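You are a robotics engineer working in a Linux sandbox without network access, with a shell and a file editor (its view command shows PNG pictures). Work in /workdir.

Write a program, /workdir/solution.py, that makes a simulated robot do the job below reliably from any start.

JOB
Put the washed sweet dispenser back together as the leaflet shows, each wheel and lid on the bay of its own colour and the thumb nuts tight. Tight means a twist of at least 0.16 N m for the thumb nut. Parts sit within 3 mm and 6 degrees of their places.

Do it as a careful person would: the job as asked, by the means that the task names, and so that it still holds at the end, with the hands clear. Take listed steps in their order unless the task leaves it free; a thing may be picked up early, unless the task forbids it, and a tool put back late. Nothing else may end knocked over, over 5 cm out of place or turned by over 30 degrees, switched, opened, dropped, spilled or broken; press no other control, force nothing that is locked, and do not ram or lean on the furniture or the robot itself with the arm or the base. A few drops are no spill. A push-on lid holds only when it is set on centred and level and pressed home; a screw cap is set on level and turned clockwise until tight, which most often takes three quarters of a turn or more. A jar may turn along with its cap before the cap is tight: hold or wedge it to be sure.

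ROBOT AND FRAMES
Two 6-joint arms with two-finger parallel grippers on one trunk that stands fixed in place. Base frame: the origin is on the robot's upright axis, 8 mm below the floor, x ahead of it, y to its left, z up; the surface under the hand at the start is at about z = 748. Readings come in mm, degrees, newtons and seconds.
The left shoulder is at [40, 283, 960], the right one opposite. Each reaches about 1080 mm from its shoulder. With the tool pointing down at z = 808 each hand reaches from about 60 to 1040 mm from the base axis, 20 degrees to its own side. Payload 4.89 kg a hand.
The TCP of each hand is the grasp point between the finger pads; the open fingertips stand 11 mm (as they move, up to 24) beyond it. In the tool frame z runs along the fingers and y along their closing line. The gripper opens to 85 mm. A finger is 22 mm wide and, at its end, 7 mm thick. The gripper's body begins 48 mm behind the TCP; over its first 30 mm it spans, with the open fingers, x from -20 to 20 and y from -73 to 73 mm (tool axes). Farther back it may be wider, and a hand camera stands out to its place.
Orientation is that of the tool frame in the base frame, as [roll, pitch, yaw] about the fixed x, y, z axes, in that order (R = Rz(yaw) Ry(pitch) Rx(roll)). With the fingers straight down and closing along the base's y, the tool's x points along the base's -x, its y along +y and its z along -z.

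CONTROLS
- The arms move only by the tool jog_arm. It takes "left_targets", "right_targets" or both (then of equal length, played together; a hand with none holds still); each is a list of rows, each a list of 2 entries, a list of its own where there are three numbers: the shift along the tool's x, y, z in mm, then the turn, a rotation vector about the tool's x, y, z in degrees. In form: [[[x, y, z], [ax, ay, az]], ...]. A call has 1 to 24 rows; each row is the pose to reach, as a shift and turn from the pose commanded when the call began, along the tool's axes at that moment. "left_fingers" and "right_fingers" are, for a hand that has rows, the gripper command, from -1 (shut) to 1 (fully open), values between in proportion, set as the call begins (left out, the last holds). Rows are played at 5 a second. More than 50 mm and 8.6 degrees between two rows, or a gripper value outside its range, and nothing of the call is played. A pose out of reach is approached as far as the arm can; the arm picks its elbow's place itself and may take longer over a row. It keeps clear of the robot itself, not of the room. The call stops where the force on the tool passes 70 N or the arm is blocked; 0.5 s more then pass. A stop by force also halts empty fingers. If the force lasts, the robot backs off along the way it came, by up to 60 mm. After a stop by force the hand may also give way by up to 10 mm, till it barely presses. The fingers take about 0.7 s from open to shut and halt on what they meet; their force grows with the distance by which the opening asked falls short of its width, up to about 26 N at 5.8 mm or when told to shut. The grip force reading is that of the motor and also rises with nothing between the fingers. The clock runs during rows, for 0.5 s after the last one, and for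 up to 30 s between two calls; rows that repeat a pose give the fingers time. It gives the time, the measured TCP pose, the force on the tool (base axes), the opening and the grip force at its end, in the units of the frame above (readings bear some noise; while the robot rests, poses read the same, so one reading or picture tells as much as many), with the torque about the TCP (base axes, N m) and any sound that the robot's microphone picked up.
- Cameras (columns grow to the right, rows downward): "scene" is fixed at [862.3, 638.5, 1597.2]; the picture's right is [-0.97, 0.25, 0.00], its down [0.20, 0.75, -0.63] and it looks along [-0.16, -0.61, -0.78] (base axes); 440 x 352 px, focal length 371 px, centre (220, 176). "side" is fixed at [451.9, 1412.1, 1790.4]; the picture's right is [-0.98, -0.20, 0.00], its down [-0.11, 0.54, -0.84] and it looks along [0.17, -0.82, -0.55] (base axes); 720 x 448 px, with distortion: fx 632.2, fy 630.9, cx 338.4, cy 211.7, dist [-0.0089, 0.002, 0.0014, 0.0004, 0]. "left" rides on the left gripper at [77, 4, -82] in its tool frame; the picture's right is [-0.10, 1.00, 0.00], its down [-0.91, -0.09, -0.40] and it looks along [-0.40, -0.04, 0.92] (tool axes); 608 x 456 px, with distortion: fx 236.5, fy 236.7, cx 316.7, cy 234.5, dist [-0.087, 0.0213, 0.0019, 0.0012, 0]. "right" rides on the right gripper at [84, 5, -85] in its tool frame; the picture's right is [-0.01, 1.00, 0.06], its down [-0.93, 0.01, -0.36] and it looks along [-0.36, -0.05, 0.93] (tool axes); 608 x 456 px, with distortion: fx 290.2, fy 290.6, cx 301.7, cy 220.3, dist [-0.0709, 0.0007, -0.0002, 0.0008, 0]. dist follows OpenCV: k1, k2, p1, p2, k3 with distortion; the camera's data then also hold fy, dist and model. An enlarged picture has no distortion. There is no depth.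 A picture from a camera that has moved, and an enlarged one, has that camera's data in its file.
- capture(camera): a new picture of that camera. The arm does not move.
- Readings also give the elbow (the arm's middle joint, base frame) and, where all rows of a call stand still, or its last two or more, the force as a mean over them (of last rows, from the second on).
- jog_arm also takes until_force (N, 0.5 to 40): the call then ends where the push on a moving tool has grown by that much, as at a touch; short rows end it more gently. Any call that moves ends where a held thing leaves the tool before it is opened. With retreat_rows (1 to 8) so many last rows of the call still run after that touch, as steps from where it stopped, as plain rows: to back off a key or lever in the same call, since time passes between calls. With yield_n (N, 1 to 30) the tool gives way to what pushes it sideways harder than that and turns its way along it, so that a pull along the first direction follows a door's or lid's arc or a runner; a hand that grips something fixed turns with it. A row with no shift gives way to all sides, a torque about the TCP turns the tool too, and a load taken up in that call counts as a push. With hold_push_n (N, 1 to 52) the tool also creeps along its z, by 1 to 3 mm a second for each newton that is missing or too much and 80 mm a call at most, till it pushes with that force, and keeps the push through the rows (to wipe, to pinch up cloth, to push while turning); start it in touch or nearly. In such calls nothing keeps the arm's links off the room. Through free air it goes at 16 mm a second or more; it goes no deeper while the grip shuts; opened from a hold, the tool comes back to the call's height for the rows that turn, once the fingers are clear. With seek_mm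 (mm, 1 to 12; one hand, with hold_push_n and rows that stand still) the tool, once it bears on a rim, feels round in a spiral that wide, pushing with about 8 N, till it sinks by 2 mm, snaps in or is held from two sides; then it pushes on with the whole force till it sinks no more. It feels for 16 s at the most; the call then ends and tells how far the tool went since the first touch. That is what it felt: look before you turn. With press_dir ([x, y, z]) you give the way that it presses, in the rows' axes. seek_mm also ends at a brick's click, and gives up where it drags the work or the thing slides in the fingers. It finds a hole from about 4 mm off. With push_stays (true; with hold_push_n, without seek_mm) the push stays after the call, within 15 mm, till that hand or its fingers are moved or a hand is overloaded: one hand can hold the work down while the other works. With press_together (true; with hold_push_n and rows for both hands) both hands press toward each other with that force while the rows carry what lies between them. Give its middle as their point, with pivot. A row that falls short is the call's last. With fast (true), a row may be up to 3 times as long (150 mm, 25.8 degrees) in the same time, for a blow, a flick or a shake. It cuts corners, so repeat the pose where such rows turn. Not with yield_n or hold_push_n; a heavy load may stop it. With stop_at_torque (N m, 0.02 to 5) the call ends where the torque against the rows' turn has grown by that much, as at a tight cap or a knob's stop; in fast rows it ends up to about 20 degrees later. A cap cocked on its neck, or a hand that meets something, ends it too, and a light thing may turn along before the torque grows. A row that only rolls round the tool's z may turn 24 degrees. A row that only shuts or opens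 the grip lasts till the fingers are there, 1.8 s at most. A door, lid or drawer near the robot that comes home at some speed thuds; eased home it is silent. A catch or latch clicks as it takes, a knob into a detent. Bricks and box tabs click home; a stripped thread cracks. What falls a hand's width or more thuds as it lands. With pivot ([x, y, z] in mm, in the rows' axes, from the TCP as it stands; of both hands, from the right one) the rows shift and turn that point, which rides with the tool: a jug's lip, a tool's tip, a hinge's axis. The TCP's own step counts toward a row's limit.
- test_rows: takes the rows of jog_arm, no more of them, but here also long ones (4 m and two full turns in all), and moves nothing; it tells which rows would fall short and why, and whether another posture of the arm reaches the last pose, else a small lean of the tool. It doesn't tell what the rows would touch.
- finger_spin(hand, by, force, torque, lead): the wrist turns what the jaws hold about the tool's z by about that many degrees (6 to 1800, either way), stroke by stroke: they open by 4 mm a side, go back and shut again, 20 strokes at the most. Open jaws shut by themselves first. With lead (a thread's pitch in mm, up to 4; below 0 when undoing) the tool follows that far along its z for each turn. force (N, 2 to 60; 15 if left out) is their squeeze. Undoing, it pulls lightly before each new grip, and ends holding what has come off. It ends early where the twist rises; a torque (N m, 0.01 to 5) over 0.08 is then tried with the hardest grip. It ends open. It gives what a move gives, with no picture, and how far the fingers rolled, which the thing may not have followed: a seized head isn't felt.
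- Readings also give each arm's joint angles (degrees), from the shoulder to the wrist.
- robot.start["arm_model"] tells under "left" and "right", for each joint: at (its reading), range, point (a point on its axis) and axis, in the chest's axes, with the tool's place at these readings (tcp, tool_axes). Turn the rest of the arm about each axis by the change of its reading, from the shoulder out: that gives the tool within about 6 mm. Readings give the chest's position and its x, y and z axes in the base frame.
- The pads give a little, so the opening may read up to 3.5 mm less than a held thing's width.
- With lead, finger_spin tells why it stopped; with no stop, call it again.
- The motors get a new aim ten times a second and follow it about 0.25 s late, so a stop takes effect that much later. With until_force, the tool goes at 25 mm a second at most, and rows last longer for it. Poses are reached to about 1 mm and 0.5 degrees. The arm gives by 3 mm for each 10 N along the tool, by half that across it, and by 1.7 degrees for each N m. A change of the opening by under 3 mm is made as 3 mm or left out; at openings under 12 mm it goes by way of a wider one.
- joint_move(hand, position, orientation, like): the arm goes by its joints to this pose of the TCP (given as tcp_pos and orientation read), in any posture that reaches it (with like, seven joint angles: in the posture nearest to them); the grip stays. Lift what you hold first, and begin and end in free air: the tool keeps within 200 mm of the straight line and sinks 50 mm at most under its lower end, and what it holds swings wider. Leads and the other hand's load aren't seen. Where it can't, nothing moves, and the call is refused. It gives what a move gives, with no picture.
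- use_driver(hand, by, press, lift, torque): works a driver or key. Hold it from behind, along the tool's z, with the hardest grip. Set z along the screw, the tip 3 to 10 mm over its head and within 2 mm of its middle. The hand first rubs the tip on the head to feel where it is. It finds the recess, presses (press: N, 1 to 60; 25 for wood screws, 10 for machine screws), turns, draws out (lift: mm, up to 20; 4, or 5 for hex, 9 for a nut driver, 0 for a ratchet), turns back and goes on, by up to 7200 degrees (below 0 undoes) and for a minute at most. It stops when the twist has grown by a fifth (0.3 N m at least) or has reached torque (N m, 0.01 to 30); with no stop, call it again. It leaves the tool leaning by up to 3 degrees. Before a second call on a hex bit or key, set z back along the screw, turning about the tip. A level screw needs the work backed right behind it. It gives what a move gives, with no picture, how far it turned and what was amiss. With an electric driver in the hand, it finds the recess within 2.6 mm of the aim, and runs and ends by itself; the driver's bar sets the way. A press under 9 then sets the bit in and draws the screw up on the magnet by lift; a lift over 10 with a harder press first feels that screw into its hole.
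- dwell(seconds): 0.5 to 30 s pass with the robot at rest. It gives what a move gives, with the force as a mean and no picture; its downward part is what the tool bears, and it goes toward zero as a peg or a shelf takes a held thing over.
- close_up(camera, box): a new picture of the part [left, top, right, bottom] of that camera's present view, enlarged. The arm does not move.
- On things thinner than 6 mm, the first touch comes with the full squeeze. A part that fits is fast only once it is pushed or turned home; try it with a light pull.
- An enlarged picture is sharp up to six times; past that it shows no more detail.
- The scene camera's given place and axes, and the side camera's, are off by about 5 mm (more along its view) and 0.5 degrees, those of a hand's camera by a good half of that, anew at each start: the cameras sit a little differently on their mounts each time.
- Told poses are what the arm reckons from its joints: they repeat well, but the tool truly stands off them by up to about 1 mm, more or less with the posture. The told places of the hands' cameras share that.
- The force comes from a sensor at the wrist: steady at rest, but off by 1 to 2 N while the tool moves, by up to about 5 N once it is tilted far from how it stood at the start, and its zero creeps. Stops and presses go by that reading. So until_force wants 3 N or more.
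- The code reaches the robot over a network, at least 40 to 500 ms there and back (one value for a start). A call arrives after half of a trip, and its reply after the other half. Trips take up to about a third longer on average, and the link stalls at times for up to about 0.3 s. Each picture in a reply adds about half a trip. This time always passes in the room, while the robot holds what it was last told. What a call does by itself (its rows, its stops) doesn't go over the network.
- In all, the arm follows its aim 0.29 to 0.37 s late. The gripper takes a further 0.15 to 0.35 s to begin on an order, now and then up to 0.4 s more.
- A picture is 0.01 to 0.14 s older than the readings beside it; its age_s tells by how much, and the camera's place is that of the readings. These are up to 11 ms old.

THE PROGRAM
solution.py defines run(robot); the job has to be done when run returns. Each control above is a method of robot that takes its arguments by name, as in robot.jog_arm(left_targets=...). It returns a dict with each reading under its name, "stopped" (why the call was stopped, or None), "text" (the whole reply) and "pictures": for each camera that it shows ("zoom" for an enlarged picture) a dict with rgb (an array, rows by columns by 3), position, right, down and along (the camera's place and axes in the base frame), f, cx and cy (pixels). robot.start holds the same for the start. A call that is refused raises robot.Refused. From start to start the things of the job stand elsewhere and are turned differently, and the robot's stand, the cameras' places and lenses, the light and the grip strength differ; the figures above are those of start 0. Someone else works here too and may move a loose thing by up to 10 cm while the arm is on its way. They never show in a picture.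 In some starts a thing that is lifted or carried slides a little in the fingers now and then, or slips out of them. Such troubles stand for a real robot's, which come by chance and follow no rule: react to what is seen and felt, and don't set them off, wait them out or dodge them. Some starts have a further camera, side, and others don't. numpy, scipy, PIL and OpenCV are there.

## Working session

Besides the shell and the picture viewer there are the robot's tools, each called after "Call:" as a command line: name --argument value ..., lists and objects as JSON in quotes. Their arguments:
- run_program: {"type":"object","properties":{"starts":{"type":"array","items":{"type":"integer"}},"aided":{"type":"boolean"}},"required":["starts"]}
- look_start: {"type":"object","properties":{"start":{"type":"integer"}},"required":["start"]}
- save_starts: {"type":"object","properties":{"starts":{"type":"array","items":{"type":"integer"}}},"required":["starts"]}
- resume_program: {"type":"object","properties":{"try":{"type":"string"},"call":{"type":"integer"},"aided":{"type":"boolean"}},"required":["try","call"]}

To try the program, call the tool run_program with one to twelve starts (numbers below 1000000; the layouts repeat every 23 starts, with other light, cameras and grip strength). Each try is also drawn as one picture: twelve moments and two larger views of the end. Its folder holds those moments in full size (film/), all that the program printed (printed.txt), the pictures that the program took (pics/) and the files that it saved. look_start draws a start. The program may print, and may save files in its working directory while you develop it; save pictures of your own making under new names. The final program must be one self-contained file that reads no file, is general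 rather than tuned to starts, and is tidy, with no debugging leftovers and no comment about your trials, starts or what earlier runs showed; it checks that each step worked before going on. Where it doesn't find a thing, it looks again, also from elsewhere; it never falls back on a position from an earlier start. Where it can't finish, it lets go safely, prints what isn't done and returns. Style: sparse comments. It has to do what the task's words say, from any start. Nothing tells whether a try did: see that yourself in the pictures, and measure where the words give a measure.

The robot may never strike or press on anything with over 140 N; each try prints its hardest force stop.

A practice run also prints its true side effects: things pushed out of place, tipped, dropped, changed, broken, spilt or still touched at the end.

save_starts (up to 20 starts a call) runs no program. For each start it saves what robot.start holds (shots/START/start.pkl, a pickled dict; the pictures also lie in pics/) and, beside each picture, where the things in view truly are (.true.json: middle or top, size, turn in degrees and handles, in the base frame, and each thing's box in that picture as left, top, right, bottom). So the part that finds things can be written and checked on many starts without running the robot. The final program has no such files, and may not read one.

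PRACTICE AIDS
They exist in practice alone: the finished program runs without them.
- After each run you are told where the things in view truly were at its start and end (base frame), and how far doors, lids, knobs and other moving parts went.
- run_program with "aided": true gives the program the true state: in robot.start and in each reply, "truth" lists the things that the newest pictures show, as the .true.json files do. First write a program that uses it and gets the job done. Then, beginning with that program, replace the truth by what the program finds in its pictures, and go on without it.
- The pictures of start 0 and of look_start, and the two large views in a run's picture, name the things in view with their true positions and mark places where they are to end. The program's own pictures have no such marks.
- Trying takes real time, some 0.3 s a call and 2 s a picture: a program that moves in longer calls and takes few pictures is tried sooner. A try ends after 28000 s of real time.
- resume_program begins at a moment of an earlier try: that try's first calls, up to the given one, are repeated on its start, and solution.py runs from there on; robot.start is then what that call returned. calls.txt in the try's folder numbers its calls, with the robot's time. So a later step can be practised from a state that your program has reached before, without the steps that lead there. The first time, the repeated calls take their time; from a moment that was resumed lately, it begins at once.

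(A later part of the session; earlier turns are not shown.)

```bash
cd /workdir && cat src/e_fit.py src/f_parts.py
```

```text
# ---------------------------------------------------------------- fitting outlines to edges

TINTS = {"red": (1, -0.5, -0.5), "yellow": (0.5, 0.5, -1), "green": (-0.5, 1, -0.5)}


def circle(centre, radius, count):
    """Edge samples: points, and directions along the edge with the inside on their left."""
    out = level(np.arange(count) * 360.0 / count)
    return np.stack([centre + radius * out, np.cross(UP, out)])


def polygon(corners, step, closed=True):
    corners = np.array(corners, float)
    sides = []
    for a, b in list(zip(corners, np.roll(corners, -1, 0)))[:None if closed else -1]:
        count = max(2, int(np.linalg.norm(b - a) / step))
        points = a + (b - a) * (0.08 + 0.84 * (np.arange(count)[:, None] + 0.5) / count)
        sides.append(np.stack([points, np.broadcast_to(unit(b - a), points.shape)]))
    return np.concatenate(sides, 1)


def in_picture(view, points, along):
    """Pixels of edge samples, and the normals that point to their outside."""
    uv = view.project(points)
    run = unit(view.project(points + 0.5 * along) - uv)
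    return uv, np.stack([-run[..., 1], run[..., 0]], -1)


def nearest_edges(view, uv, normal, reach, tint=None):
    """The strongest step within reach of each pixel; with a tint, the step out of that colour."""
    offsets = np.arange(-reach - 1.5, reach + 1.6, 0.5)
    run = np.stack([normal[:, 1], -normal[:, 0]], -1)
    profile = 0
    for aside in (-1.0, 0.0, 1.0):
        spots = ((uv + aside * run)[:, None] + offsets[:, None] * normal[:, None]).astype(np.float32)
        profile = profile + cv2.remap(view.smooth, spots[..., 0], spots[..., 1], cv2.INTER_LINEAR) / 3
    steps = profile[:, :-4] - profile[:, 4:]
    strength = np.linalg.norm(steps, axis=-1)
    if tint is not None:
        strength = np.where(tint.any(1)[:, None], np.einsum("nsc,nc->ns", steps, tint), strength)
    rows = np.arange(len(uv))
    best = np.argmax((strength * (1 - 0.5 * (offsets[2:-2] / (reach + 1)) ** 2))[:, 1:-1], 1) + 1
    before, peak, after = (strength[rows, best + k] for k in (-1, 0, 1))
    shift = offsets[best + 2] + 0.25 * ((after - before) / np.maximum(2 * peak - before - after, 1e-6)).clip(-2, 2)
    found = (peak > 2.5 + 0.02 * profile.mean((1, 2))) & (peak > 0.97 * np.maximum(before, after))
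    return uv + shift[:, None] * normal, found & view.shows(uv, reach + 2)


def fit_edges(views, outline, start, spread, reaches):
    """Adjusts parameters till outline(x), for each view (pixels, normals, tints), lies on edges.

    Gives them with the share of the samples in view that found their edge.
    """
    x = np.array(start, float)
    for reach in reaches:
        drawn = outline(x)
        matches = [nearest_edges(view, *line[:2], reach, line[2]) for view, line in zip(views, drawn)]

        def misses(trial):
            return np.concatenate([((now[0] - edge) * line[1]).sum(1)[found]
                                   for now, line, (edge, found) in zip(outline(trial), drawn, matches)] + [(trial - start) / spread])

        result = least_squares(misses, x, loss="cauchy", f_scale=max(0.4, reach / 4), x_scale=spread, max_nfev=12)
        x = result.x
    shown = sum(view.shows(line[0], reach + 2).sum() for view, line in zip(views, drawn))
    return x, (abs(result.fun[:-len(x)]) < 1.0).sum() / max(shown, 0.5 * sum(len(line[0]) for line in drawn))


def fit_leaflet(views, leaflet):
    top, side = LEAFLET_LEAN.apply([LEAFLET_SLANT * UP, [0, LEAFLET_HALF_WIDTH, 0]])
    points, along = polygon([top + side, side, -side, top - side], 8, False)
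    white = np.tile([1.0, 0, 0], (len(points), 1))

    def outline(x):
        frame = Frame(x[:3], x[3], x[4])
        return [(*in_picture(view, frame.at(points), along @ turned(frame.yaw).T), white) for view in views]

    x, share = fit_edges(views, outline, np.r_[leaflet.origin, leaflet.yaw, leaflet.scale], np.array([20, 20, 5, 3, 0.05]), (16, 10, 5, 3))
    return Frame(x[:3], x[3], x[4]) if share > 0.15 else leaflet


def dispenser_edges(eye, colours, whole):
    """Edge samples and their tints, as seen from eye in the dispenser's frame."""
    edges, tints = [], []

    def add(samples, tint=(0, 0, 0)):
        edges.append(samples)
        tints.extend([tint] * samples.shape[1])

    for bay, colour in enumerate(colours):
        y = bay_y(bay)
        ring = circle(np.array([0, y, RING_TOP]), RING_RADIUS, 48)
        wall_shows = (unit(eye - ring[0]) * np.cross(ring[1], UP)).sum(1) > 0.08
        add(ring[:, ~wall_shows], TINTS[colour])
        if whole:
            aside = ROD_RADIUS * unit(np.cross(UP, eye - [ROD_X, y, 0]))
            for side in (-1, 1):
                add(polygon(np.array([[ROD_X, y, BLOCK_TOP], [ROD_X, y, ROD_TOP - 8]]) + side * aside, 8, False))
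    if whole:
        add(polygon([[x, y, BLOCK_TOP] for x, y in ((BLOCK_FRONT, -BLOCK_END), (BLOCK_BACK, -BLOCK_END),
                                                    (BLOCK_BACK, BLOCK_END), (BLOCK_FRONT, BLOCK_END))], 9))
    return np.concatenate(edges, 1), np.array(tints, float)


def rings_in_all(views, table_z):
    """The frame and colours of the row of rings that suits all views, at whatever height that takes."""
    def agreement(guess):
        frame, colours = guess
        rings = frame.at([circle(np.array([0, bay_y(colours.index(colour)), RING_TOP - 3]), RING_RADIUS - 2, 24)[0] for colour in COLOURS])
        return sum(np.trace((np.array(colourness(rgb)) * seen).sum(2)) for rgb, seen in (view.sample(rings) for view in views))

    guesses = []
    for view in views:
        _, frame, colours = find_rings(view, table_z)
        for more in np.arange(-0.12, 0.12, 0.004) if frame else ():
            ray = frame.origin + RING_TOP * UP - view.origin
            guesses.append((Frame(frame.origin + more * ray, frame.yaw, frame.scale * (1 + more)), colours))
    if not guesses:
        raise Trouble("the dispenser was not found")
    return max(guesses, key=agreement)


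def calibrate(views, base, colours):
    """The dispenser's frame and the hand camera's slip that explain all views together."""
    x, share = np.r_[base.origin, base.yaw, base.scale, np.zeros(6)], 0.0
    spread = np.array([30, 30, 30, 10, 0.1, 3, 3, 3, 0.4, 0.4, 0.4])
    for whole, reaches in ((False, (22, 14, 8, 4)), (True, (4, 3, 2))):
        models = [dispenser_edges(Frame(x[:3], x[3], x[4]).local(view.origin), colours, whole) for view in views]

        def outline(trial):
            frame = Frame(trial[:3], trial[3], trial[4])
            return [(*in_picture(View(view.picture, trial[5:]), frame.at(points), along @ turned(frame.yaw).T), tints)
                    for view, ((points, along), tints) in zip(views, models)]

        x, share = fit_edges(views, outline, x, spread, reaches)
    return Frame(x[:3], x[3], x[4]), x[5:], share


# ---------------------------------------------------------------- seeing the parts

# Sections (radius, z) of the round parts; the nut's rim has twelve flats.
SECTIONS = {
    "cup": [(0, 0), (20.4, 0), (23.85, 36), (20.6, 36), (18.3, 4), (0, 4)],
    "wheel": [(8.2, 0), (30.7, 0), (30.7, 19.1), (8.2, 19.1), (5, 14.3), (5, 4.8)],
    "hopper": [(8.2, 0), (30.2, 0), (30.2, 90.3), (28, 90.3), (26.8, 5.3), (5, 5.3)],
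    "lid": [(8.2, 0), (23.7, 0), (25.7, 2), (25.7, 7.3), (30.7, 7.3), (30.7, 16.9), (14.8, 24.3), (5, 24.3), (5, 3.2)],
    "nut": [(5.8, 0), (9.6, 0), (9.6, 5.3), (15.4, 5.3), (15.4, 17.1), (4.4, 17.1), (4.4, 1.3)],
}
POCKET_CIRCLE, POCKET_RADIUS = 18.55, 6.7
# The spout is two prisms along y: (outline in x and z, half width).
SPOUT = [([(21.5, 0), (24.5, 0), (24.5, 33.8), (21.5, 33.8)], 16.35),
         ([(-13, 0), (21.5, 0), (21.5, 31.7), (1.9, 31.7), (-13, 18.9)], 10.9)]
SPOUT_PLATE = 21.5
SPOUT_BITES = [(-2.0, 19.0, 22.4, 0), (5.75, 11.0, 37.5, 90)]  # across and along: x, z, width, heading
FACES = {"wheel": (27.5, 19), "lid": (23, 20.5), "nut": (10, 17), "spout": (7, 28), "cup": (22, 36), "hopper": (18, 5)}
ON_TABLE = np.eye(6)[[0, 1, 5]]
# How else a part can rest: turned about its own axis, then tipped about y.
RESTS = {"cup": [(0, 85.5), (0, 180)], "wheel": [(0, 90)], "spout": [(0, 90), (99, 90), (-99, 90), (0, 186), (0, 221)]}
LIES = {kind: [UPRIGHT, *Rotation.from_euler("zy", RESTS.get(kind, [(0, 90), (0, 180)]), degrees=True)] for kind in STEPS}


def sides(outline):
    return zip(outline, outline[1:] + outline[:1])


def within(outline, x, z):
    crossings = [((z0 > z) != (z1 > z)) & (x < x0 + (x1 - x0) * (z - z0) / (z1 - z0))
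                 for (x0, z0), (x1, z1) in sides(outline) if z0 != z1]
    return np.logical_xor.reduce(crossings)


def inside(kind, points):
    x, y, z = np.moveaxis(points, -1, 0)
    if kind == "spout":
        return np.any([(abs(y) < half) & within(outline, x, z) for outline, half in SPOUT], 0)
    return within(SECTIONS[kind], np.hypot(x, y) + 0.05, z)


@lru_cache(maxsize=None)
def creases(kind, step):
    """Samples of a part's sharp edges, in its own frame."""
    def rim(centre, radius):
        if kind == "nut" and radius > 10:
            return polygon(centre + radius / np.cos(np.radians(15)) * level(np.arange(15, 360, 30.0)), step)
        return circle(centre, radius, max(8, int(6 * radius / step)))

    if kind == "spout":
        edges = [polygon([(x, y, z) for x, z in outline], step) for outline, half in SPOUT for y in (-half, half)]
        edges += [polygon([(x, -half, z), (x, half, z)], step, False) for outline, half in SPOUT for x, z in outline]
    else:
        edges = [rim(z * UP, radius) for radius, z in SECTIONS[kind] if radius]
    if kind == "wheel":
        edges += [rim(POCKET_CIRCLE * out + z * UP, POCKET_RADIUS)
                  for out in level(np.arange(0, 360, 120.0)) for z in (0, KINDS[kind].height)]
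    return np.concatenate(edges, 1)


def outline_points(part, scale):
    return part.foot + scale * creases(part.kind, 12.0)[0] @ part.axes.T


def spread(part, scale):
    return np.linalg.norm((outline_points(part, scale) - part.middle(scale))[:, :2], axis=1).max()


def resting(part, spot, scale):
    """The part, turned as it is, on the table with its middle over a spot."""
    under = np.r_[part.middle(scale)[:2], outline_points(part, scale)[:, 2].min()]
    return replace(part, foot=part.foot + spot - under)


def looks_alike(part):
    """The turn after which a part looks the same."""
    return 360 if abs(part.axes[2, 2]) < 0.5 else {"spout": 360, "wheel": 120, "nut": 30}.get(part.kind, 1e-6)


def proven(part):
    return part.score / KINDS[part.kind].proof


def credible(part):
    """Whether close looks bear the part out; any straight edge is somewhat like a fallen part."""
    return proven(part) > 0.7 and (part.score > 0.52 or not part.fallen or part.kind == "hopper")


def spun(part, turn, scale):
    return part.moved(np.r_[0, 0, 0, 0, 0, turn], scale)


def part_edges(part, eye, scale, step):
    """Samples of the edges that show from eye, in the part's own frame."""
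    eye = (eye - part.foot) @ part.axes / scale
    edges = [creases(part.kind, step)]
    for (r0, z0), (r1, z1) in sides(SECTIONS.get(part.kind, [])):
        if z1 > z0 and part.kind != "nut":
            grazing = (r0 + (r1 - r0) * (eye[2] - z0) / (z1 - z0)) / (np.hypot(*eye[:2]) + 1e-6)
            if abs(grazing) < 0.9:
                edges += [polygon([r0 * out + z0 * UP, r1 * out + z1 * UP], step, False)
                          for out in level(heading_of(eye) + np.degrees(np.arccos(grazing)) * np.array([-1, 1]))]
    points, along = edges = np.concatenate(edges, 1)
    sight = unit(eye - points)
    shown = abs((sight * along).sum(1)) < 0.97
    if part.kind != "hopper":
        shown &= ~inside(part.kind, points + np.r_[0.6, 1.5:66:1.5][:, None, None] * sight).any(0)
    return scale * edges[:, shown]


def edge_support(view, part, scale, shifts=np.zeros((1, 3)), blur=0.0):
    """How well the picture's edges follow those of the part at each shift, from 0 to 1."""
    points, along = part_edges(part, view.origin, scale, 2.0 if blur < 1 else 5.0) @ part.axes.T
    uv, normal = in_picture(view, part.foot + points, along)
    if part.fallen and not blur:  # a rim seen edge on would count several times
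        _, single = np.unique(uv * view.pixel_size(part.foot) // 2.5, axis=0, return_index=True)
        points, normal = points[single], normal[single]
    uv = view.project((part.foot + shifts)[:, None] + points)
    shown = view.shows(uv)
    col, row = np.moveaxis(np.where(shown[..., None], uv + 0.5, 0).astype(int), -1, 0)
    found = view.grain(max(blur / view.pixel_size(part.middle(scale)), 0.5))[row, col]
    a, b = normal.T
    match = (found[..., 0] * (a * a - b * b) + found[..., 1] * 2 * a * b) * shown
    return match.sum(-1) / np.maximum(shown.sum(-1), 0.75 * len(points))


def fit_part(views, part, scale, freedoms=ON_TABLE, reach=2.0):
    """The part moved along freedoms (rows of a shift and a turn) till its outline lies on edges."""
    edges = [part_edges(part, view.origin, scale, 2.0) for view in views]

    def outline(x):
        trial = part.moved(x @ freedoms, scale)
        return [(*in_picture(view, trial.foot + points @ trial.axes.T, along @ trial.axes.T), None)
                for view, (points, along) in zip(views, edges)]

    pixel = views[0].pixel_size(part.middle(scale))
    reaches = [max(round(share * reach / pixel), 2) for share in (1, 0.6, 0.3)]
    x, _ = fit_edges(views, outline, np.zeros(len(freedoms)), np.full(len(freedoms), 5.0), reaches)
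    fitted = part.moved(x @ freedoms, scale)
    return replace(fitted, score=np.mean([edge_support(view, fitted, scale) for view in views]))


def face_colours(view, part, scale, shifts=np.zeros((1, 3))):
    """How red, yellow, green, dark and glaring the part's face is at each shift."""
    radius, z = FACES[part.kind]
    face = scale * circle(z * UP, radius, 8)[0] @ part.axes.T
    rgb, seen = view.sample((part.foot + shifts)[:, None] + face)
    dark = rgb.max(-1) < 0.85 * np.median(view.rgb[::8, ::8, 2])
    return (np.stack([*colourness(rgb), dark, rgb[..., 0] > 205], -1) * seen[..., None]).sum(1) / np.maximum(seen.sum(1), 1)[:, None]


def colour_suits(kind, colours):
    strongest = colours[:, :3].max(1)
    return {"spout": (colours[:, 3] > 0.6) & (strongest < 0.3), "nut": colours[:, 1] + colours[:, 4] > 0.3,
            "wheel": strongest > 0.25, "lid": strongest > 0.25}.get(kind, strongest < 0.4)


def coloured(view, part, scale):
    if part.kind not in ("wheel", "lid"):
        return part
    rgb, seen = view.sample(part.middle(scale) + scale * circle(0 * UP, 27, 16)[:1] @ part.axes.T)
    r, g, b = rgb[seen].sum(0)
    hue = np.degrees(np.arctan2(np.sqrt(3) * (g - b), 2 * r - g - b))
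    return replace(part, colour=COLOURS[np.argmin(abs(wrap(hue - HUES)))])


def settle_on(view, part, scale, reach, turns=None):
    """The best place and yaw for the part within reach of where it is taken to be."""
    shifts = grid(*[np.arange(-reach, reach + 0.1, 1.5)] * 2, [0])
    trials = [spun(part, turn, scale) for turn in turns or np.arange(0, looks_alike(part), 5 if part.fallen else 10)]
    support = np.array([edge_support(view, trial, scale, shifts, 1.0) for trial in trials])
    starts = [replace(trials[turn], foot=trials[turn].foot + shifts[np.argmax(support[turn])])
              for turn in np.argsort(-support.max(1))[:10 if part.fallen else 1]]
    return max((fit_part([view], start, scale, reach=1.5) for start in starts), key=lambda found: found.score)


def sightings(view, kind, scale, spots):
    """The likeliest upright parts of a kind that the picture shows at some of the spots."""
    spots = spots[view.shows(view.project(spots))]
    support = np.zeros(len(spots))
    cells = (spots[:, :2] // 120) @ [1, 1000]
    for cell in np.unique(cells):
        members = np.flatnonzero(cells == cell)
        centre = spots[members].mean(0)
        for yaw in np.arange(0, looks_alike(Part(kind, centre)), 20):
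            part = Part(kind, centre, yaw)
            here = members[colour_suits(kind, face_colours(view, part, scale, spots[members] - centre))]
            if len(here):
                support[here] = np.maximum(support[here], edge_support(view, part, scale, spots[here] - centre, 1.5))
    found = []
    while len(found) < 6 and support.max(initial=0) > 0.07:
        spot = spots[np.argmax(support)]
        support[np.linalg.norm(spots - spot, axis=1) < 25] = 0
        found.append(coloured(view, settle_on(view, Part(kind, spot), scale, 3.0), scale))
    return found


def find_astray(views, kind, scale, middles, rng):
    """The part, turned in any way and with its middle near one of these points, that suits all views best."""
    def tried(part, turn, shifts, blur):
        part = part.moved(np.r_[0, 0, 0, turn], scale)
        support = np.mean([edge_support(view, part, scale, shifts, blur) for view in views], 0)
        return replace(part, foot=part.foot + shifts[np.argmax(support)], score=support.max())

    for view in views if kind in ("cup", "spout", "hopper") else ():
        view.hidden |= cv2.dilate(np.uint8(np.max(colourness(view.smooth), 0) > 0.3), np.ones((5, 5), np.uint8))
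    if kind == "spout":
        samples = [view.sample(middles[:, None] + grid(*[[-5, 0, 5]] * 3)) for view in views]
        middles = middles[np.argsort(sum(np.where(seen, rgb.max(-1), 150).sum(1) for rgb, seen in samples))[:300]]
    model = Part(kind, middles.mean(0) - KINDS[kind].height * scale / 2 * UP, astray=True)
    turns = Rotation.from_quat(rng.normal(size=(2000 if kind == "spout" else 200, 4))).as_rotvec(degrees=True)
    found = [tried(model, turn, middles - middles.mean(0), 2.0) for turn in turns]
    for count, wobble, step in ((30, 10, 2.0), (15, 7, 1.5), (6, 4, 1.0)):
        shifts, turns = step * grid(*[np.arange(-2, 3)] * 3), [np.zeros(3), *rng.normal(0, wobble, (14, 3))]
        found = [max((tried(part, turn, shifts, step) for turn in turns), key=proven)
                 for part in sorted(found, key=proven)[-count:]]
    found += [tried(part, 180 * axis, shifts, 1.0) for part in found for axis in part.axes.T]
    return coloured(views[0], max((fit_part(views, part, scale, np.eye(6)) for part in found), key=proven), scale)


def distinct(found, scale):
    """The sightings that are proven and don't overlap a better one; the top of a lid looks like a nut."""
    kept = []
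    for part in sorted(found, key=lambda part: (part.kind == "nut", KINDS[part.kind].proof - part.score)):
        if proven(part) > 1 and not any(overlap(part, other, scale) for other in kept):
            kept.append(part)
    return kept


def unexplained(view, parts, scale):
    """The sightings that don't borrow their edges from a better one."""
    kept = []
    for part in parts:
        if edge_support(view, part, scale)[0] > 0.85 * KINDS[part.kind].proof:
            kept.append(part)
            if part.kind != "hopper":
                view.hide(outline_points(part, scale))
    return kept


def same(part, other):
    return part.kind == other.kind and part.fallen == other.fallen and np.linalg.norm(part.foot - other.foot) < 6


def overlap(part, other, scale):
    if part.astray and other.bay is not None and part.kind != other.kind:
        return False
    apart = np.linalg.norm((part.middle(scale) - other.middle(scale))[:2])
    return apart < 0.6 * scale * (KINDS[part.kind].radius + KINDS[other.kind].radius)


def find_in_hand(view, part, scale, axes):
    """The held part after any slide along the pads and turn between them."""
    x, y, z = axes.T
    slides = grid(*[np.arange(-12, 12.1, 1.0)] * 2)
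    turns = np.arange(-24, 24.1, 3.0)
    trials = [part.moved(np.r_[0, 0, 0, turn * y], scale) for turn in turns]
    support = np.array([edge_support(view, trial, scale, slides @ [x, z], 0.7) for trial in trials])
    support *= 1 - 0.012 * np.hypot(np.linalg.norm(slides, axis=1), turns[:, None] / 2)
    turn, slide = np.unravel_index(np.argmax(support), support.shape)
    freedoms = np.array([np.r_[x, 0, 0, 0], np.r_[z, 0, 0, 0], np.r_[0, 0, 0, y], np.r_[0.3 * y, 0, 0, 0]])
    unmoved = fit_part([view], part, scale, freedoms, 1.5)
    slid = fit_part([view], replace(trials[turn], foot=trials[turn].foot + slides[slide] @ [x, z]), scale, freedoms, 1.5)
    best = slid if slid.score > 1.1 * unmoved.score else unmoved
    return replace(best, foot=best.foot - ((best.foot - part.foot) @ y) * y)
```

```bash
cd /workdir && cat src/g_bench.py
```

```text
# ---------------------------------------------------------------- the bench

# Where the hands look on the mat (x, y), and from how far, in each round of a search.
SURVEYS = [((-185, 90), (-260, -60, 150, 360), 470), ((-240, -50, 160), (-290, -150, 50, 270), 420),
           ((-200, -20, 200), (-320, -190, 0, 200, 420), 380)]


class Bench:
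    """What is known of the room, and the ways to move and look about in it."""

    def __init__(self, robot):
        self.robot, self.rng = robot, np.random.default_rng(0)
        self.arms = [Arm(robot, side) for side in ("right", "left")]
        self.base = self.mat = self.leaflet = self.busy = None
        self.parts, self.doubts, self.clutter, self.room_views = [], [], [], []
        self.colours, self.tight, self.surveyed = COLOURS, set(), False

    def locate(self):
        """A first, rough idea of where the dispenser and the mat are."""
        views = [View(self.robot.capture(camera=camera)["pictures"][camera]) for camera in ("scene", "left", "right")]
        _, base, colours = max((find_rings(view, USUAL_TABLE_Z) for view in views), key=lambda found: found[0])
        if base is None:
            for arm in self.arms:
                arm.line(arm.pose + [0, -40 * arm.model.sign, 25, 0, 0], until_force=8)
            raise Trouble("the dispenser is not in view")
        self.base, self.colours = face_front(views, base, colours)
        self.mat = find_mat(views, self.base)

    @property
    def table(self):
        return self.base.origin[2]

    @property
    def scale(self):
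        return self.base.scale

    def by_nearness(self):
        return sorted(self.arms, key=lambda arm: np.linalg.norm(arm.model.shoulder - self.mat.at([0, 80, 0])))

    def other(self, arm):
        return self.arms[arm is self.arms[0]]

    def obstacles(self, arm, *without, parked=False):
        """The room with the other arm, as it stands or once it is parked."""
        room, other = self.room(arm, *without), self.other(arm)
        room.balls = other.spheres(self.berth(other) if parked else other.pose) + [0, 0, 0, ARMS_APART]
        return room

    def room(self, arm, *without):
        room = Obstacles(self.table)
        room.box(Frame(arm.model.shoulder * [1, 0, 1], 0.0), (-300, -650, -1000), (150, 650, -140))
        room.box(self.mat, (MAT_HALF[0] + 110, -1500, -800), (1200, 1500, 1500))
        room.box(self.mat, (-500, -1500, -800), (800, -950, 1500))
        room.box(self.mat, (70, 470, 0), (500, 1500, 300))
        if not self.surveyed:
            room.box(self.mat, (-330, -400, 0), (500, 1500, 270))
            room.box(self.mat, (200, -400, 0), (500, 1500, 310))
            return room
        for low, high in self.clutter:
            room.box(self.mat, low, high)
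        side = LEAFLET_HALF_WIDTH + 2
        room.box(self.leaflet, (-2, -side, -20), (110, side, LEAFLET_SLANT + 10), LEAFLET_LEAN)
        base = arm.base or self.base
        room.box(base, (-34, -BLOCK_END - 2, 0), (BLOCK_FRONT, BLOCK_END + 2, RING_TOP))
        room.box(base, (BLOCK_FRONT, -BLOCK_END, 0), (BLOCK_BACK, BLOCK_END, BLOCK_TOP))
        for y in map(bay_y, range(3)):
            room.box(base, (RAIL_FRONT, y - RAIL_SIDE, 38), (BLOCK_FRONT, y + RAIL_SIDE, RAIL_TOP))
            room.post(base.at([ROD_X, y, ROD_TOP]), ROD_RADIUS)
        for part in self.parts:
            kind = KINDS[part.kind]
            if part in without:
                continue
            if part.kind == "spout" or part.fallen:
                corners = part.lie.apply(creases(part.kind, 12.0)[0])
                room.box(Frame(part.foot, part.yaw, base.scale), corners.min(0), corners.max(0))
            else:
                room.post(part.foot + kind.height * base.scale * UP, kind.radius * base.scale)
        return room

    def travel(self, arm, goal, opening=None):
        """Goes to a pose, higher than any loose part stands, and with a load over the mat."""
        def allowed(pose):
            return arm.grasp is None or (abs(self.mat.local(pose[:3])[:2]) < MAT_HALF - 40).all()

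        hand = arm.shape() if opening is None else np.concatenate([arm.shape(), arm.model.hand(opening, opening)])
        room = self.obstacles(arm)
        room.floor += KINDS["hopper"].height * self.scale - TIGHT
        arm.clear_z = 0.0
        arm.follow(Router(arm.model, room, hand, arm.pose, goal).route(self.rng, allowed), opening)
        arm.clear_z = goal[2]

    def berth(self, arm):
        x, y, z = grid(np.arange(270, 451, 30.0), arm.model.shoulder[1] * np.arange(0.7, 1.4, 0.1), [self.table + 470]).T
        poses = np.c_[x, y, z, np.full(len(x), 180.0), np.zeros(len(x))]
        cost = pose_costs(arm.model, self.room(arm, *self.parts), poses, arm.model.hand(85, 85), least=25)
        return poses[np.argmin(cost + (x - abs(y)) / 100)]

    def park(self, arm):
        if np.linalg.norm(arm.position - self.berth(arm)[:3]) > 10:
            self.travel(arm, self.berth(arm))

    def take_turn(self, arm):
        """Gets the other arm out of the way."""
        self.park(self.other(arm))
        self.busy = arm

    def outlooks(self, arm, point, distance, room):
        """Poses with a view of the point, their lines of sight and their costs."""
        poses, sights = arm.aimed(point, distance, grid(np.arange(0, 360, 20.0), np.arange(-35, 66, 10.0)))
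        cost = pose_costs(arm.model, room, poses, arm.shape(), least=ROOMY + 4)
        keep = np.isfinite(cost) & (sights[:, 2] < -0.55)
        return poses[keep], sights[keep], cost[keep]

    def calibrate(self, arm):
        centre, room = self.base.at([35, 0, 70]), self.obstacles(arm)
        poses = np.concatenate([self.outlooks(arm, centre, distance, room)[0] for distance in (330, 400, 480)])
        poses = np.concatenate([poses + np.c_[aside * tool_axes(poses)[..., 1], 0 * poses[:, :2]] for aside in (-170, 0, 170)])
        axes = tool_axes(poses)
        eyes = poses[:, :3] + axes @ arm.eye
        local = unit(self.base.local(eyes) - [0, 0, PLATE_TOP])
        usable = (pose_costs(arm.model, room, poses, arm.shape(), least=ROOMY + 4) < 6) & (local[:, 0] < 0.2) & (local[:, 2] > 0.68)
        usable &= self.rng.random(len(poses)) < 0.8  # so that a second attempt looks from elsewhere
        poses, axes, eyes = poses[usable], axes[usable], eyes[usable]
        if len(poses) < 10:
            raise Trouble(f"the {arm.side} hand has no view of the dispenser")
        # Each view tells of the dispenser's place, the camera's shift and the scale; take those that tell most.
        effects = np.concatenate([np.broadcast_to(np.eye(3), axes.shape), -axes, (eyes - centre)[..., None] / 400], -1)
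        lessons, known, chosen = effects.transpose(0, 2, 1) @ effects, 0.01 * np.eye(7), []
        for _ in range(6):
            best = np.argmin(np.trace(np.linalg.inv(known + lessons), axis1=1, axis2=2))
            known = known + lessons[best]
            chosen.append(arm.model.unwound(poses[best]))
        views = []
        for pose in sorted(chosen, key=lambda pose: pose[3], reverse=chosen[0][3] < 0):
            self.travel(arm, pose)
            views.append(arm.zoom(centre, 150))
        base = self.base
        if not self.surveyed:
            base, colours = rings_in_all(views, self.table)
            if abs(wrap(base.yaw - self.base.yaw)) > 90:
                base, colours = replace(base, yaw=base.yaw + 180), colours[::-1]
            self.colours = colours
        base, slip, share = calibrate(views, base, self.colours)
        if share < 0.68:
            raise Trouble("the dispenser was not found")
        arm.base, arm.slip = base, slip
        if not self.surveyed:
            self.base = base
            self.mat.origin[2] = self.table
            self.room_views += [View(view.picture, slip, view.hidden) for view in views]

    def look_down(self, arm, point, distance, radius, sight=-UP):
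        """A picture of the point, as nearly along a line of sight as the arm gets."""
        poses, sights, cost = self.outlooks(arm, point, distance, self.obstacles(arm))
        if not len(poses):
            return None
        poses = np.array([arm.model.unwound(pose) for pose in poses])
        cost = cost / 3 + 25 * (1 - sights @ unit(sight)) + pose_gap(poses, arm.model.unwound(arm.pose)) / 300
        self.travel(arm, poses[np.argmin(cost)])
        return arm.zoom(point, radius)

    def in_the_open(self, points):
        x, y, _ = np.moveaxis(self.base.local(points), -1, 0)
        free = (x < -44) | (x > BLOCK_BACK + 10) | (abs(y) > BLOCK_END + 10)
        x, y, _ = np.moveaxis(self.leaflet.local(points), -1, 0)
        return free & ((x < -10) | (abs(y) > LEAFLET_HALF_WIDTH + 10))

    def vacant(self, points):
        return np.all([np.linalg.norm((points - part.middle(self.scale))[..., :2], axis=-1) > spread(part, self.scale) + 6
                       for part in self.parts], 0) & self.in_the_open(points)

    def patches(self, views):
        """The middles of the patches of mat that something else than the known parts covers, the plainest first."""
        points = floor_points(self.mat, *(np.arange(6 - half, half - 5, 3.0) for half in MAT_HALF), 10.0)
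        cover = cv2.morphologyEx(bare_mat(views, self.base, points).clip(0), cv2.MORPH_BLACKHAT, np.uint8(band(39, 3, 0, 40) > 0))
        covered = np.uint8((cover > 0.18) & self.vacant(points))
        count, labels = cv2.connectedComponents(cv2.morphologyEx(covered, cv2.MORPH_OPEN, np.ones((3, 3), np.uint8)))
        patches = sorted((labels == label for label in range(1, count)), key=lambda patch: -(cover[patch] ** 2).sum())
        return [points[patch].mean(0) - 10 * UP for patch in patches if patch.sum() > 14]

    def examine(self, arm, spot, kinds):
        """What part is at a spot and how it lies, judged from above and from both its ends."""
        spot, scale = np.r_[spot[:2], self.table], self.scale
        view = self.look_down(arm, spot + 20 * UP, 280, 95)
        found = [coloured(view, settle_on(view, resting(Part(kind, spot, lie=lie), spot, scale), scale, 21), scale)
                 for kind in kinds for lie in LIES[kind] if view]
        others = [part for part in self.parts if np.linalg.norm((part.middle(scale) - spot)[:2]) > 10]
        found = [part for part in found if not any(overlap(part, other, scale) for other in others)]
        best = max(found, key=proven, default=None)
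        if best is None or proven(best) < 0.5:
            return []
        found += [spun(part, 180, scale) for part in found if looks_alike(part) == 360]
        views = [view] + [self.look_down(arm, best.middle(scale), 240, 70, end * level(best.yaw) - UP) for end in (-1, 1)]
        views = [view for view in views if view]
        for part in found:
            part.score = np.mean([fit_part([view], part, scale).score for view in views])
        best = max(found, key=lambda part: (credible(part), part.score - KINDS[part.kind].proof))
        if len(views) == 3 and best.score < 0.55 and best.kind != "hopper":
            middles = best.middle(scale) + grid(*[np.arange(-16, 17, 4.0)] * 2, np.arange(-4, 17, 4.0))
            leaning = find_astray(views, best.kind, scale, middles, self.rng)
            if leaning.score > max(0.55, 0.9 * KINDS[best.kind].proof):
                return [leaning]
        return [best] if credible(best) and (len(views) == 3 or not best.fallen) else []

    def spot(self, view, near=None):
        """The sure and all sightings of loose parts in a view: on the mat and just beside it, or only near a point."""
        spots = self.mat.at(grid(np.arange(-300, 300, 3.0), np.arange(-360, 470, 3.0), [0]))
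        if near is not None:
            spots = spots[np.linalg.norm(spots - near, axis=1) < 170]
        view.hide(self.base.at(grid([-34, BLOCK_BACK], [-BLOCK_END, BLOCK_END], [0])))
        view.hide(self.base.at(grid([BLOCK_FRONT, BLOCK_BACK], [-BLOCK_END, BLOCK_END], [BLOCK_TOP])))
        for part in self.parts:
            if part.bay is not None:
                view.hide(outline_points(part, self.scale))
        spots = spots[self.in_the_open(spots)]
        found = [part for kind in STEPS if self.open_bays(kind) for part in sightings(view, kind, self.scale, spots)]
        return unexplained(view, distinct(found, self.scale), self.scale), found

    def check_around(self, arm, point):
        for seen in self.spot(arm.zoom(point, 170), point)[0]:
            if not any(overlap(seen, known, self.scale) for known in self.parts + self.doubts):
                self.doubts.append(seen)
                raise Trouble(f"a {seen.kind} has been moved")

    def seated(self, arm, kind, bay):
        """The part that has dropped into its seat, if one has."""
        seat = seat_of(kind, bay, arm.base)
        views = [self.look_down(arm, seat.middle(self.scale), 280, 80, level(self.base.yaw + side) - UP) for side in (-35, 35)]
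        found = [coloured(view, settle_on(view, seat, self.scale, 1.5), self.scale) for view in views if view]
        return [part for part in found[:1] if min(map(proven, found)) > 0.8 and part.colour in (None, self.colours[bay])]

    def perches(self, arm, kind, bay):
        """Where the middle of a part may be that has dropped onto a bay."""
        points = self.base.at(grid(np.arange(-50, BLOCK_BACK, 4.0), bay_y(bay) + np.arange(-56, 57, 4.0), np.arange(12, 140, 4.0)))
        room, size = self.room(arm), max(KINDS[kind].radius, KINDS[kind].height / 2)
        here, below = (room.gaps(np.c_[points - drop * UP, np.zeros(len(points))][:, None]).min(1) for drop in (0, size))
        return points[(here > 3) & (below < 3)]

    def strays(self, arm, kind):
        """The part that has dropped onto the dispenser, if one has."""
        sights, found = [lean * level(self.base.yaw + side) - UP for lean, side in ((0.8, -65), (0.9, 0), (0.6, 75))], []
        for bay in range(3):
            views = [self.look_down(arm, self.base.at([25, bay_y(bay), 45]), 290, 105, sight) for sight in sights]
            views = [view for view in views if view]
            for view, part in product(views, self.parts):
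                if part.kind == kind:
                    view.hide(outline_points(part, self.scale))
            if len(views) > 1:
                found.append(find_astray(views, kind, self.scale, self.perches(arm, kind, bay), self.rng))
        return sorted(filter(credible, found), key=proven)[-1:]

    def open_bays(self, kind):
        return [bay for bay in range(3) if not any(part.kind == kind and part.bay == bay for part in self.parts)]

    def take_stock(self, checked, found):
        """Takes the checked parts, then the best sightings, as the loose ones; gives the kinds that are missing."""
        wanted = [(kind, self.colours[bay] if kind in ("wheel", "lid") else None) for kind in STEPS for bay in self.open_bays(kind)]
        self.parts = [part for part in self.parts if part.bay is not None]
        for part in checked + distinct(found, self.scale):
            if (part.kind, part.colour) in wanted and not any(overlap(part, other, self.scale) for other in self.parts):
                wanted.remove((part.kind, part.colour))
                self.parts.append(part)
        return {kind for kind, _ in wanted}

    def survey(self):
        """Finds all loose parts afresh, looking again from other places while any is missing."""
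        if not any(arm.base for arm in self.arms):
            self.locate()
        arms, before, found, checked = self.by_nearness(), list(self.parts), [], []
        for arm in arms[::-1]:
            if arm.base is None:
                self.take_turn(arm)
                self.calibrate(arm)
        for round_, (xs, ys, distance) in enumerate(SURVEYS):
            arm, views = arms[round_ % 2], []
            self.take_turn(arm)
            for row, x in enumerate(xs):
                views += [self.look_down(arm, self.mat.at([x, y, 0]), distance, 185) for y in ys[::(-1) ** row]]
            views = [view for view in views if view]
            if not self.surveyed:
                self.mat = find_mat(views, self.base)
                self.leaflet = find_leaflet(views + self.room_views, self.mat)
            sure, faint = (sum(column, []) for column in zip(*map(self.spot, views)))
            found += sure
            missing = self.take_stock(checked, found)
            if round_ == 0:
                self.clutter, self.surveyed = find_clutter(views, self.mat, self.parts), True
            for part in self.parts if before else ():
                if not any(same(part, known) for known in before + checked):
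                    checked += self.examine(arm, part.foot, missing | {part.kind})
                    found = [seen for seen in found if round_ or not overlap(seen, part, self.scale)]
            missing = self.take_stock(checked, found)
            leads = before + sorted((part for part in faint if 0.6 < proven(part)), key=proven, reverse=True)
            leads = [part.middle(self.scale) for part in leads if part.kind in missing and self.vacant(part.middle(self.scale))]
            for spot in leads[:1] + self.patches(views)[:3 + 2 * len(missing)] + leads[1:8]:
                if missing and self.vacant(spot):
                    checked += self.examine(arm, spot, missing)
                    missing = self.take_stock(checked, found)
            due = next((kind for kind in STEPS if self.open_bays(kind)), None)
            if due in missing and round_ == 0:
                self.parts += [part for bay in self.open_bays(due) for part in self.seated(arm, due, bay)]
            if due in self.take_stock(checked, found):
                checked += self.strays(arm, due)
            if not self.take_stock(checked, found):
                return
```

```bash
cd /workdir && cat src/h_plan.py
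```

```text
# ---------------------------------------------------------------- choosing grips

HEADINGS, TILTS = np.arange(0, 360, 10.0), np.arange(-36, 67, 6.0)
SYMMETRY = {"spout": 360, "wheel": 120}  # the other parts may end turned any way
FLATS = {"spout": 180, "nut": 30}  # the pads meet flat faces at these headings
PICK_PLAY, RELEASE_PLAY = 16.0, 10.0  # the fingers open this much wider than the part
HOVER, LOW_HOVER, LEAD_IN = 100.0, 32.0, 20.0
DETOUR_COST = 25.0


@dataclass
class Move:
    cost: float
    arm: Arm = None
    part: Part = None
    grip: np.ndarray = None  # the tool's pose against the part's foot and yaw
    width: float = 0.0
    opening: float = 0.0
    hover: float = HOVER
    goal: Part = None  # without one, the part goes to any handy spot
    lie: Rotation = UPRIGHT


def cheapest(moves):
    return min(moves, key=lambda move: move.cost, default=Move(np.inf))


def pad_drop(tilt):
    """How far a pad's lowest corner lies under the middle of its square end."""
    return 11 * (np.cos(np.radians(tilt)) + abs(np.sin(np.radians(tilt))))


def grips_at(points, stances, width):
    grips = np.c_[points, stances]
    grips[:, :3] -= (fingertip(width) - 11) * tool_axes(grips)[..., 2]
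    return grips


def plain_grips(kind, scale, stances):
    """Grips at these headings and tilts, with the end of the pads across the part's axis."""
    kind = KINDS[kind]
    return grips_at((kind.pad_low * scale + pad_drop(np.array(stances)[:, 1:])) * UP, stances, kind.width * scale)


def on_part(part, grips):
    return np.concatenate([part.foot + grips[..., :3] @ turned(part.yaw).T, grips[..., 3:] + [part.yaw, 0]], -1)


def squaring_turn(part, line):
    """The turn by which fingers that close along a line bring the part's faces into their pads."""
    heading = heading_of(line @ part.axes)
    faces = [level(heading - wrap(heading, min(FLATS.get(part.kind, 1e-6), 90))), UP, -UP] @ part.axes.T
    face = faces[np.argmax(faces @ line)]
    return unit(np.cross(face, line)) * np.degrees(np.arccos(min(face @ line, 1)))


def pinch_plate(grips, scale, lie=UPRIGHT):
    """Which grips across a spout would close on its plate."""
    edge = scale * lie.apply(grid([SPOUT_PLATE], [0], np.linspace(0, KINDS["spout"].height, 12)))
    x, _, z = np.moveaxis((edge - grips[:, None, :3]) @ tool_axes(grips), -1, 0)
    return ((abs(x) < 12.5) & (z < fingertip(KINDS["spout"].width) + 1.5)).any(1)


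def seat_of(kind, bay, base):
    x, z, yaw = KINDS[kind].seat
    return Part(kind, base.at([x, bay_y(bay), z]), base.yaw + yaw, bay=bay)


def rise_over(place, scale):
    kind = KINDS[place.kind]
    if place.bay is None:
        return HOVER
    return max(kind.mouth * scale + LEAD_IN, HOVER) - kind.seat[1] * scale


def grip_costs(arm, room, place, every=10):
    """The cost of each plain grip (heading by tilt) on a part that stands at a place."""
    scale = arm.base.scale
    width = KINDS[place.kind].width * scale
    grips = plain_grips(place.kind, scale, grid(HEADINGS, TILTS))
    tried = grips[:, 3] % every == 0
    if place.kind == "spout":
        tried &= (grips[:, 3] % 180 != 0) | ~pinch_plate(grips, scale)
    hand = arm.model.hand(width, width + (PICK_PLAY if place.bay is None else RELEASE_PLAY))
    cost = np.full(len(grips), np.inf)
    cost[tried] = pose_costs(arm.model, room, on_part(place, grips[tried]), hand, rise_over(place, scale))
    cost = cost.reshape(len(HEADINGS), -1) + (TILTS / 36) ** 2 + 2 * (TILTS < -20)
    if place.kind == "nut" and place.bay is not None:
        cost = np.max([np.roll(cost, turn, 0) for turn in range(7)], 0) + 20 * (TILTS != 0)
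    return cost


def best_move(arm, part, picks, goal, puts, symmetry):
    apart = HEADINGS[None] - HEADINGS[:, None]
    first, last = (arm.model.winding(place.foot, place.yaw + HEADINGS) for place in (part, goal))
    swing = np.where(apart % symmetry == 0, abs(last[None] - first[:, None]) / 90, np.inf)
    cost = picks[:, None] + puts[None] + swing[..., None] * (1 + (TILTS / 45) ** 2)
    pick, put, tilt = np.unravel_index(np.argmin(cost), cost.shape)
    grip = plain_grips(part.kind, arm.base.scale, [(HEADINGS[pick], TILTS[tilt])])[0]
    width = KINDS[part.kind].width * arm.base.scale
    return Move(cost[pick, put, tilt], arm, part, grip, width, width + PICK_PLAY, goal=replace(goal, yaw=goal.yaw + apart[pick, put]))


def free_spots(bench, part):
    """Places on the mat with room round them, the handiest first."""
    spots = bench.mat.at(grid(np.arange(-230, 200, 20.0), np.arange(-290, 291, 20.0), [0.0]))
    spots[:, 2] = bench.table
    room = bench.room(bench.arms[0], part)
    gaps = room.gaps(np.c_[spots + 12 * UP, np.full(len(spots), spread(part, bench.scale))][:, None])[:, 1:].min(1)
    reach = np.min([np.linalg.norm(spots - arm.model.shoulder, axis=1) for arm in bench.arms], 0)
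    merit = np.where(gaps > 14, np.minimum(gaps, 45) - np.maximum(abs(reach - 600) - 120, 0) / 5, -np.inf)
    chosen = []
    while np.isfinite(merit.max()) and len(chosen) < 30:
        chosen.append(spots[np.argmax(merit)])
        merit[np.linalg.norm(spots - chosen[-1], axis=1) < 50] = -np.inf
    return chosen


def detour(bench, part, picks, puts):
    """The best move to a spot from which another grip takes the part on; its cost is that of both."""
    alike = (HEADINGS[None] - HEADINGS[:, None]) % SYMMETRY.get(part.kind, 10) == 0
    onward = {arm: np.where(alike[..., None], cost[None], np.inf).min(1) for arm, cost in puts.items()}
    flats = np.where(HEADINGS % FLATS.get(part.kind, 10) == 0, 0, np.inf)[:, None]
    best = Move(np.inf)
    spots, rooms = free_spots(bench, part), {arm: bench.obstacles(arm, part, parked=True) for arm in puts}
    for tried, spot in enumerate(spots if np.isfinite(list(picks.values())).any() else ()):
        there = {arm: grip_costs(arm, rooms[arm], Part(part.kind, spot)) for arm in puts}
        for turn, yaw in enumerate(HEADINGS):
            costs = {arm: np.roll(cost, -turn, 0) for arm, cost in there.items()}
            second = min((costs[arm] + flats + onward[arm]).min() for arm in puts)
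            first = cheapest(best_move(arm, part, picks[arm], Part(part.kind, spot, yaw), costs[arm], 360) for arm in picks)
            best = cheapest([best, replace(first, cost=first.cost + second)])
        if best.cost < 4 * tried:
            break
    return best


def fingertip_grips(part, scale):
    """Sets of grips that are good only for setting the part down elsewhere. Taken askew, it turns into the pads."""
    kind = KINDS[part.kind]
    bites = SPOUT_BITES if part.kind == "spout" else [(0.0, kind.bite, kind.width, 0)]
    stances = grid(np.arange(0, 360, 5.0), np.arange(-54, 55, 3.0), [-5, 0, 5])
    axes = tool_axes(np.c_[np.zeros((len(stances), 3)), stances[:, :2]])
    for x, z, width, facing in bites:
        grips = np.c_[scale * np.array([x, 0, z]) - fingertip(width * scale) * axes[..., 2] - stances[:, 2:] * axes[..., 0], stances[:, :2]]
        askew = abs(wrap(grips[:, 3] - facing, FLATS.get(part.kind, 5)))
        tried = askew <= FLATS.get(part.kind, 0) / 6
        if part.kind == "spout" and not facing:
            tried &= ~pinch_plate(grips, scale)
        strain = (grips[:, 4] / 36) ** 2 + (askew / 10) ** 2 + abs(stances[:, 2]) / 2
        yield Move(strain[tried], None, part, grips[tried], width * scale, bites[-1][2] * scale + PICK_PLAY, LOW_HOVER)


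def better_lie(part):
    """The next lie on a fallen part's way up, about a quarter turn away."""
    near = [lie for lie in LIES[part.kind] if abs(wrap(tip_of(lie) - tip_of(part.lie))) < 100]
    return min(near, key=lambda lie: round(tip_of(lie)) % 360)


def turning_grips(part, lie, scale, askew=0):
    """The set of grips with which a fallen part can be given a lie."""
    kind, across = KINDS[part.kind], part.lie.as_matrix()[1, 1] > 0.5
    x, z, width, _ = SPOUT_BITES[not across] if part.kind == "spout" else (0.0, kind.height / 2, kind.width, 0)
    stances = grid([0, 180], np.arange(-48, 67, 6.0))
    after = stances[:, 1] + wrap(tip_of(lie) - tip_of(part.lie)) * np.where(stances[:, 0], 1, -1)
    points = np.tile(scale * np.array([x, 0, z]), (len(stances), 1))
    for rest, tilt in ((part.lie, stances[:, 1]), (lie, after)):
        up = rest.inv().apply(UP)
        heights = scale * creases(part.kind, 12.0)[0] @ up
        lowest = np.maximum(heights.min() + 3 + pad_drop(tilt), heights.max() - 28)
        points += np.maximum(lowest - points @ up, 0)[:, None] * up
    grips = grips_at(part.lie.apply(points), stances + [askew, 0], width * scale)
    tried = (after > -49) & (after < 63)
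    if part.kind == "spout" and across:
        tried &= ~pinch_plate(grips, scale, part.lie)
    strain = (stances[:, 1] / 36) ** 2 + (after / 36) ** 2 + 5 * (after < -43) + (askew / 6) ** 2
    opening = min((width * scale + 0.5 * abs(askew)) / np.cos(np.radians(askew)) + PICK_PLAY, 85)
    return Move(strain[tried], None, part, grips[tried], width * scale, opening, 2 * LOW_HOVER, lie=lie)


def righting_grips(part, scale):
    """Sets of grips that tip a fallen part up or, at a price, only fetch it to a handier spot."""
    overturned = part.kind != "spout" and part.axes[2, 2] < -0.9
    for turn in range(0, 360 if overturned else 1, 30):
        for askew in range(-24, 25, 12) if part.kind in ("cup", "spout", "hopper") and not overturned else [0]:
            for lie, price in ((better_lie(part), 0), (part.lie, DETOUR_COST)):
                grips = turning_grips(replace(part, yaw=part.yaw + turn), lie, scale, askew)
                yield replace(grips, cost=grips.cost + price)
    for grips in snatching_grips(replace(part, astray=True), scale):
        yield replace(grips, cost=grips.cost + 2 * DETOUR_COST)


def snatching_grips(part, scale):
    """Sets of grips on a part that lies anyhow: round its middle, or on a cup's wall."""
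    middle = part.middle(scale) + (SPOUT_BITES[1][0] * scale * part.axes[:, 0] if part.kind == "spout" else 0)
    tilts, depths = grid(np.arange(-48, 49, 6.0), [9, 4, -1]).T
    for heading in HEADINGS:
        line = level(part.yaw + heading + 90)
        across, turn = (outline_points(part, scale) - middle) @ line, squaring_turn(part, line)
        strain = (tilts / 36) ** 2 + turn @ turn / 50 + (9 - depths) ** 2 / 10
        bites = [(middle + (across.min() + across.max()) / 2 * line, np.ptp(across), strain)]
        if part.kind == "cup" and part.axes[2, 2] > 0.9:
            wall = part.foot + scale * part.axes @ (22 * level(heading_of(line @ part.axes)) + 32 * UP)
            bites.append((wall, 6.0, np.where(abs(tilts) < 20, strain + 8, np.inf)))
        for centre, width, cost in bites:
            points = (centre - part.foot) @ turned(part.yaw) + (pad_drop(tilts) - depths)[:, None] * UP
            if width < 78:
                grips = grips_at(points, np.c_[np.full(len(tilts), heading), tilts], width)
                yield Move(cost, None, part, grips, width, min(width + RELEASE_PLAY, 85), 2 * LOW_HOVER)


def fetch(bench, part, least, without=None):
    """The best move that takes a part to a handy spot."""
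    moves, choices = [], snatching_grips if part.astray else righting_grips if part.fallen else fingertip_grips
    for arm in bench.arms:
        room = bench.obstacles(arm, part, without, parked=True)
        for grips in choices(part, bench.scale):
            hand = arm.model.hand(grips.width, grips.opening)
            cost = pose_costs(arm.model, room, on_part(grips.part, grips.grip), hand, grips.hover, least) + grips.cost
            moves += [replace(grips, cost=cost[best], arm=arm, grip=grips.grip[best]) for best in np.argsort(cost)[:1]]
    return cheapest(moves)


def make_way(bench, parts):
    """A move that fetches a part from where no plain grip takes it, or clears away a neighbour of it."""
    pairs = [(part, other) for part in parts for other in bench.parts if other.bay is None and other is not part]
    pairs.sort(key=lambda pair: np.linalg.norm(pair[0].foot - pair[1].foot) - 2 * KINDS[pair[1].kind].height)
    for least in (TIGHT, TIGHT / 2):
        move = cheapest(fetch(bench, part, least) for part in parts)
        for part, other in pairs[:6]:
            if np.isinf(move.cost) and np.isfinite(fetch(bench, part, least, other).cost):
                move = fetch(bench, other, least)
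        if np.isfinite(move.cost):
            return move
    raise Impasse(f"no grip takes a {parts[0].kind} to its place")


def next_move(bench, kind):
    """The next part to move: to its seat, or to a spot from which a grip reaches the seat."""
    rooms = {arm: bench.obstacles(arm, parked=True) for arm in bench.arms}
    parts, bays = [part for part in bench.parts if part.kind == kind and part.bay is None], bench.open_bays(kind)
    if any(part.fallen for part in parts):
        return make_way(bench, [part for part in parts if part.fallen])
    picks = {part: {arm: grip_costs(arm, room, part, FLATS.get(kind, 10)) for arm, room in rooms.items()} for part in parts}
    puts = {bay: {arm: grip_costs(arm, room, seat_of(kind, bay, arm.base)) for arm, room in rooms.items()} for bay in bays}
    moves = {(part, bay): min((best_move(arm, part, picks[part][arm], seat_of(kind, bay, arm.base), puts[bay][arm], SYMMETRY.get(kind, 10))
                               for arm in rooms), key=lambda move: move.cost + (move.arm is not bench.busy))
             for part in parts for bay in bays if part.colour in (None, bench.colours[bay])}
    if not moves:
        raise Impasse(f"a {kind} was not found")
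    count = min(len(parts), len(bays))
    plans = [list(zip(some, order)) for some in combinations(parts, count) for order in permutations(bays, count)]
    plan = min(plans, key=lambda plan: sum(min(moves[pair].cost, 2 * DETOUR_COST) if pair in moves else 1e3 for pair in plan))
    for part, bay in sorted((pair for pair in plan if pair in moves), key=lambda pair: moves[pair].cost):
        best = moves[part, bay]
        if best.cost > DETOUR_COST:
            best = min(best, detour(bench, part, picks[part], puts[bay]), key=lambda move: move.cost + 8 * (move is not best))
        if np.isfinite(best.cost):
            return best
    return make_way(bench, parts)
```

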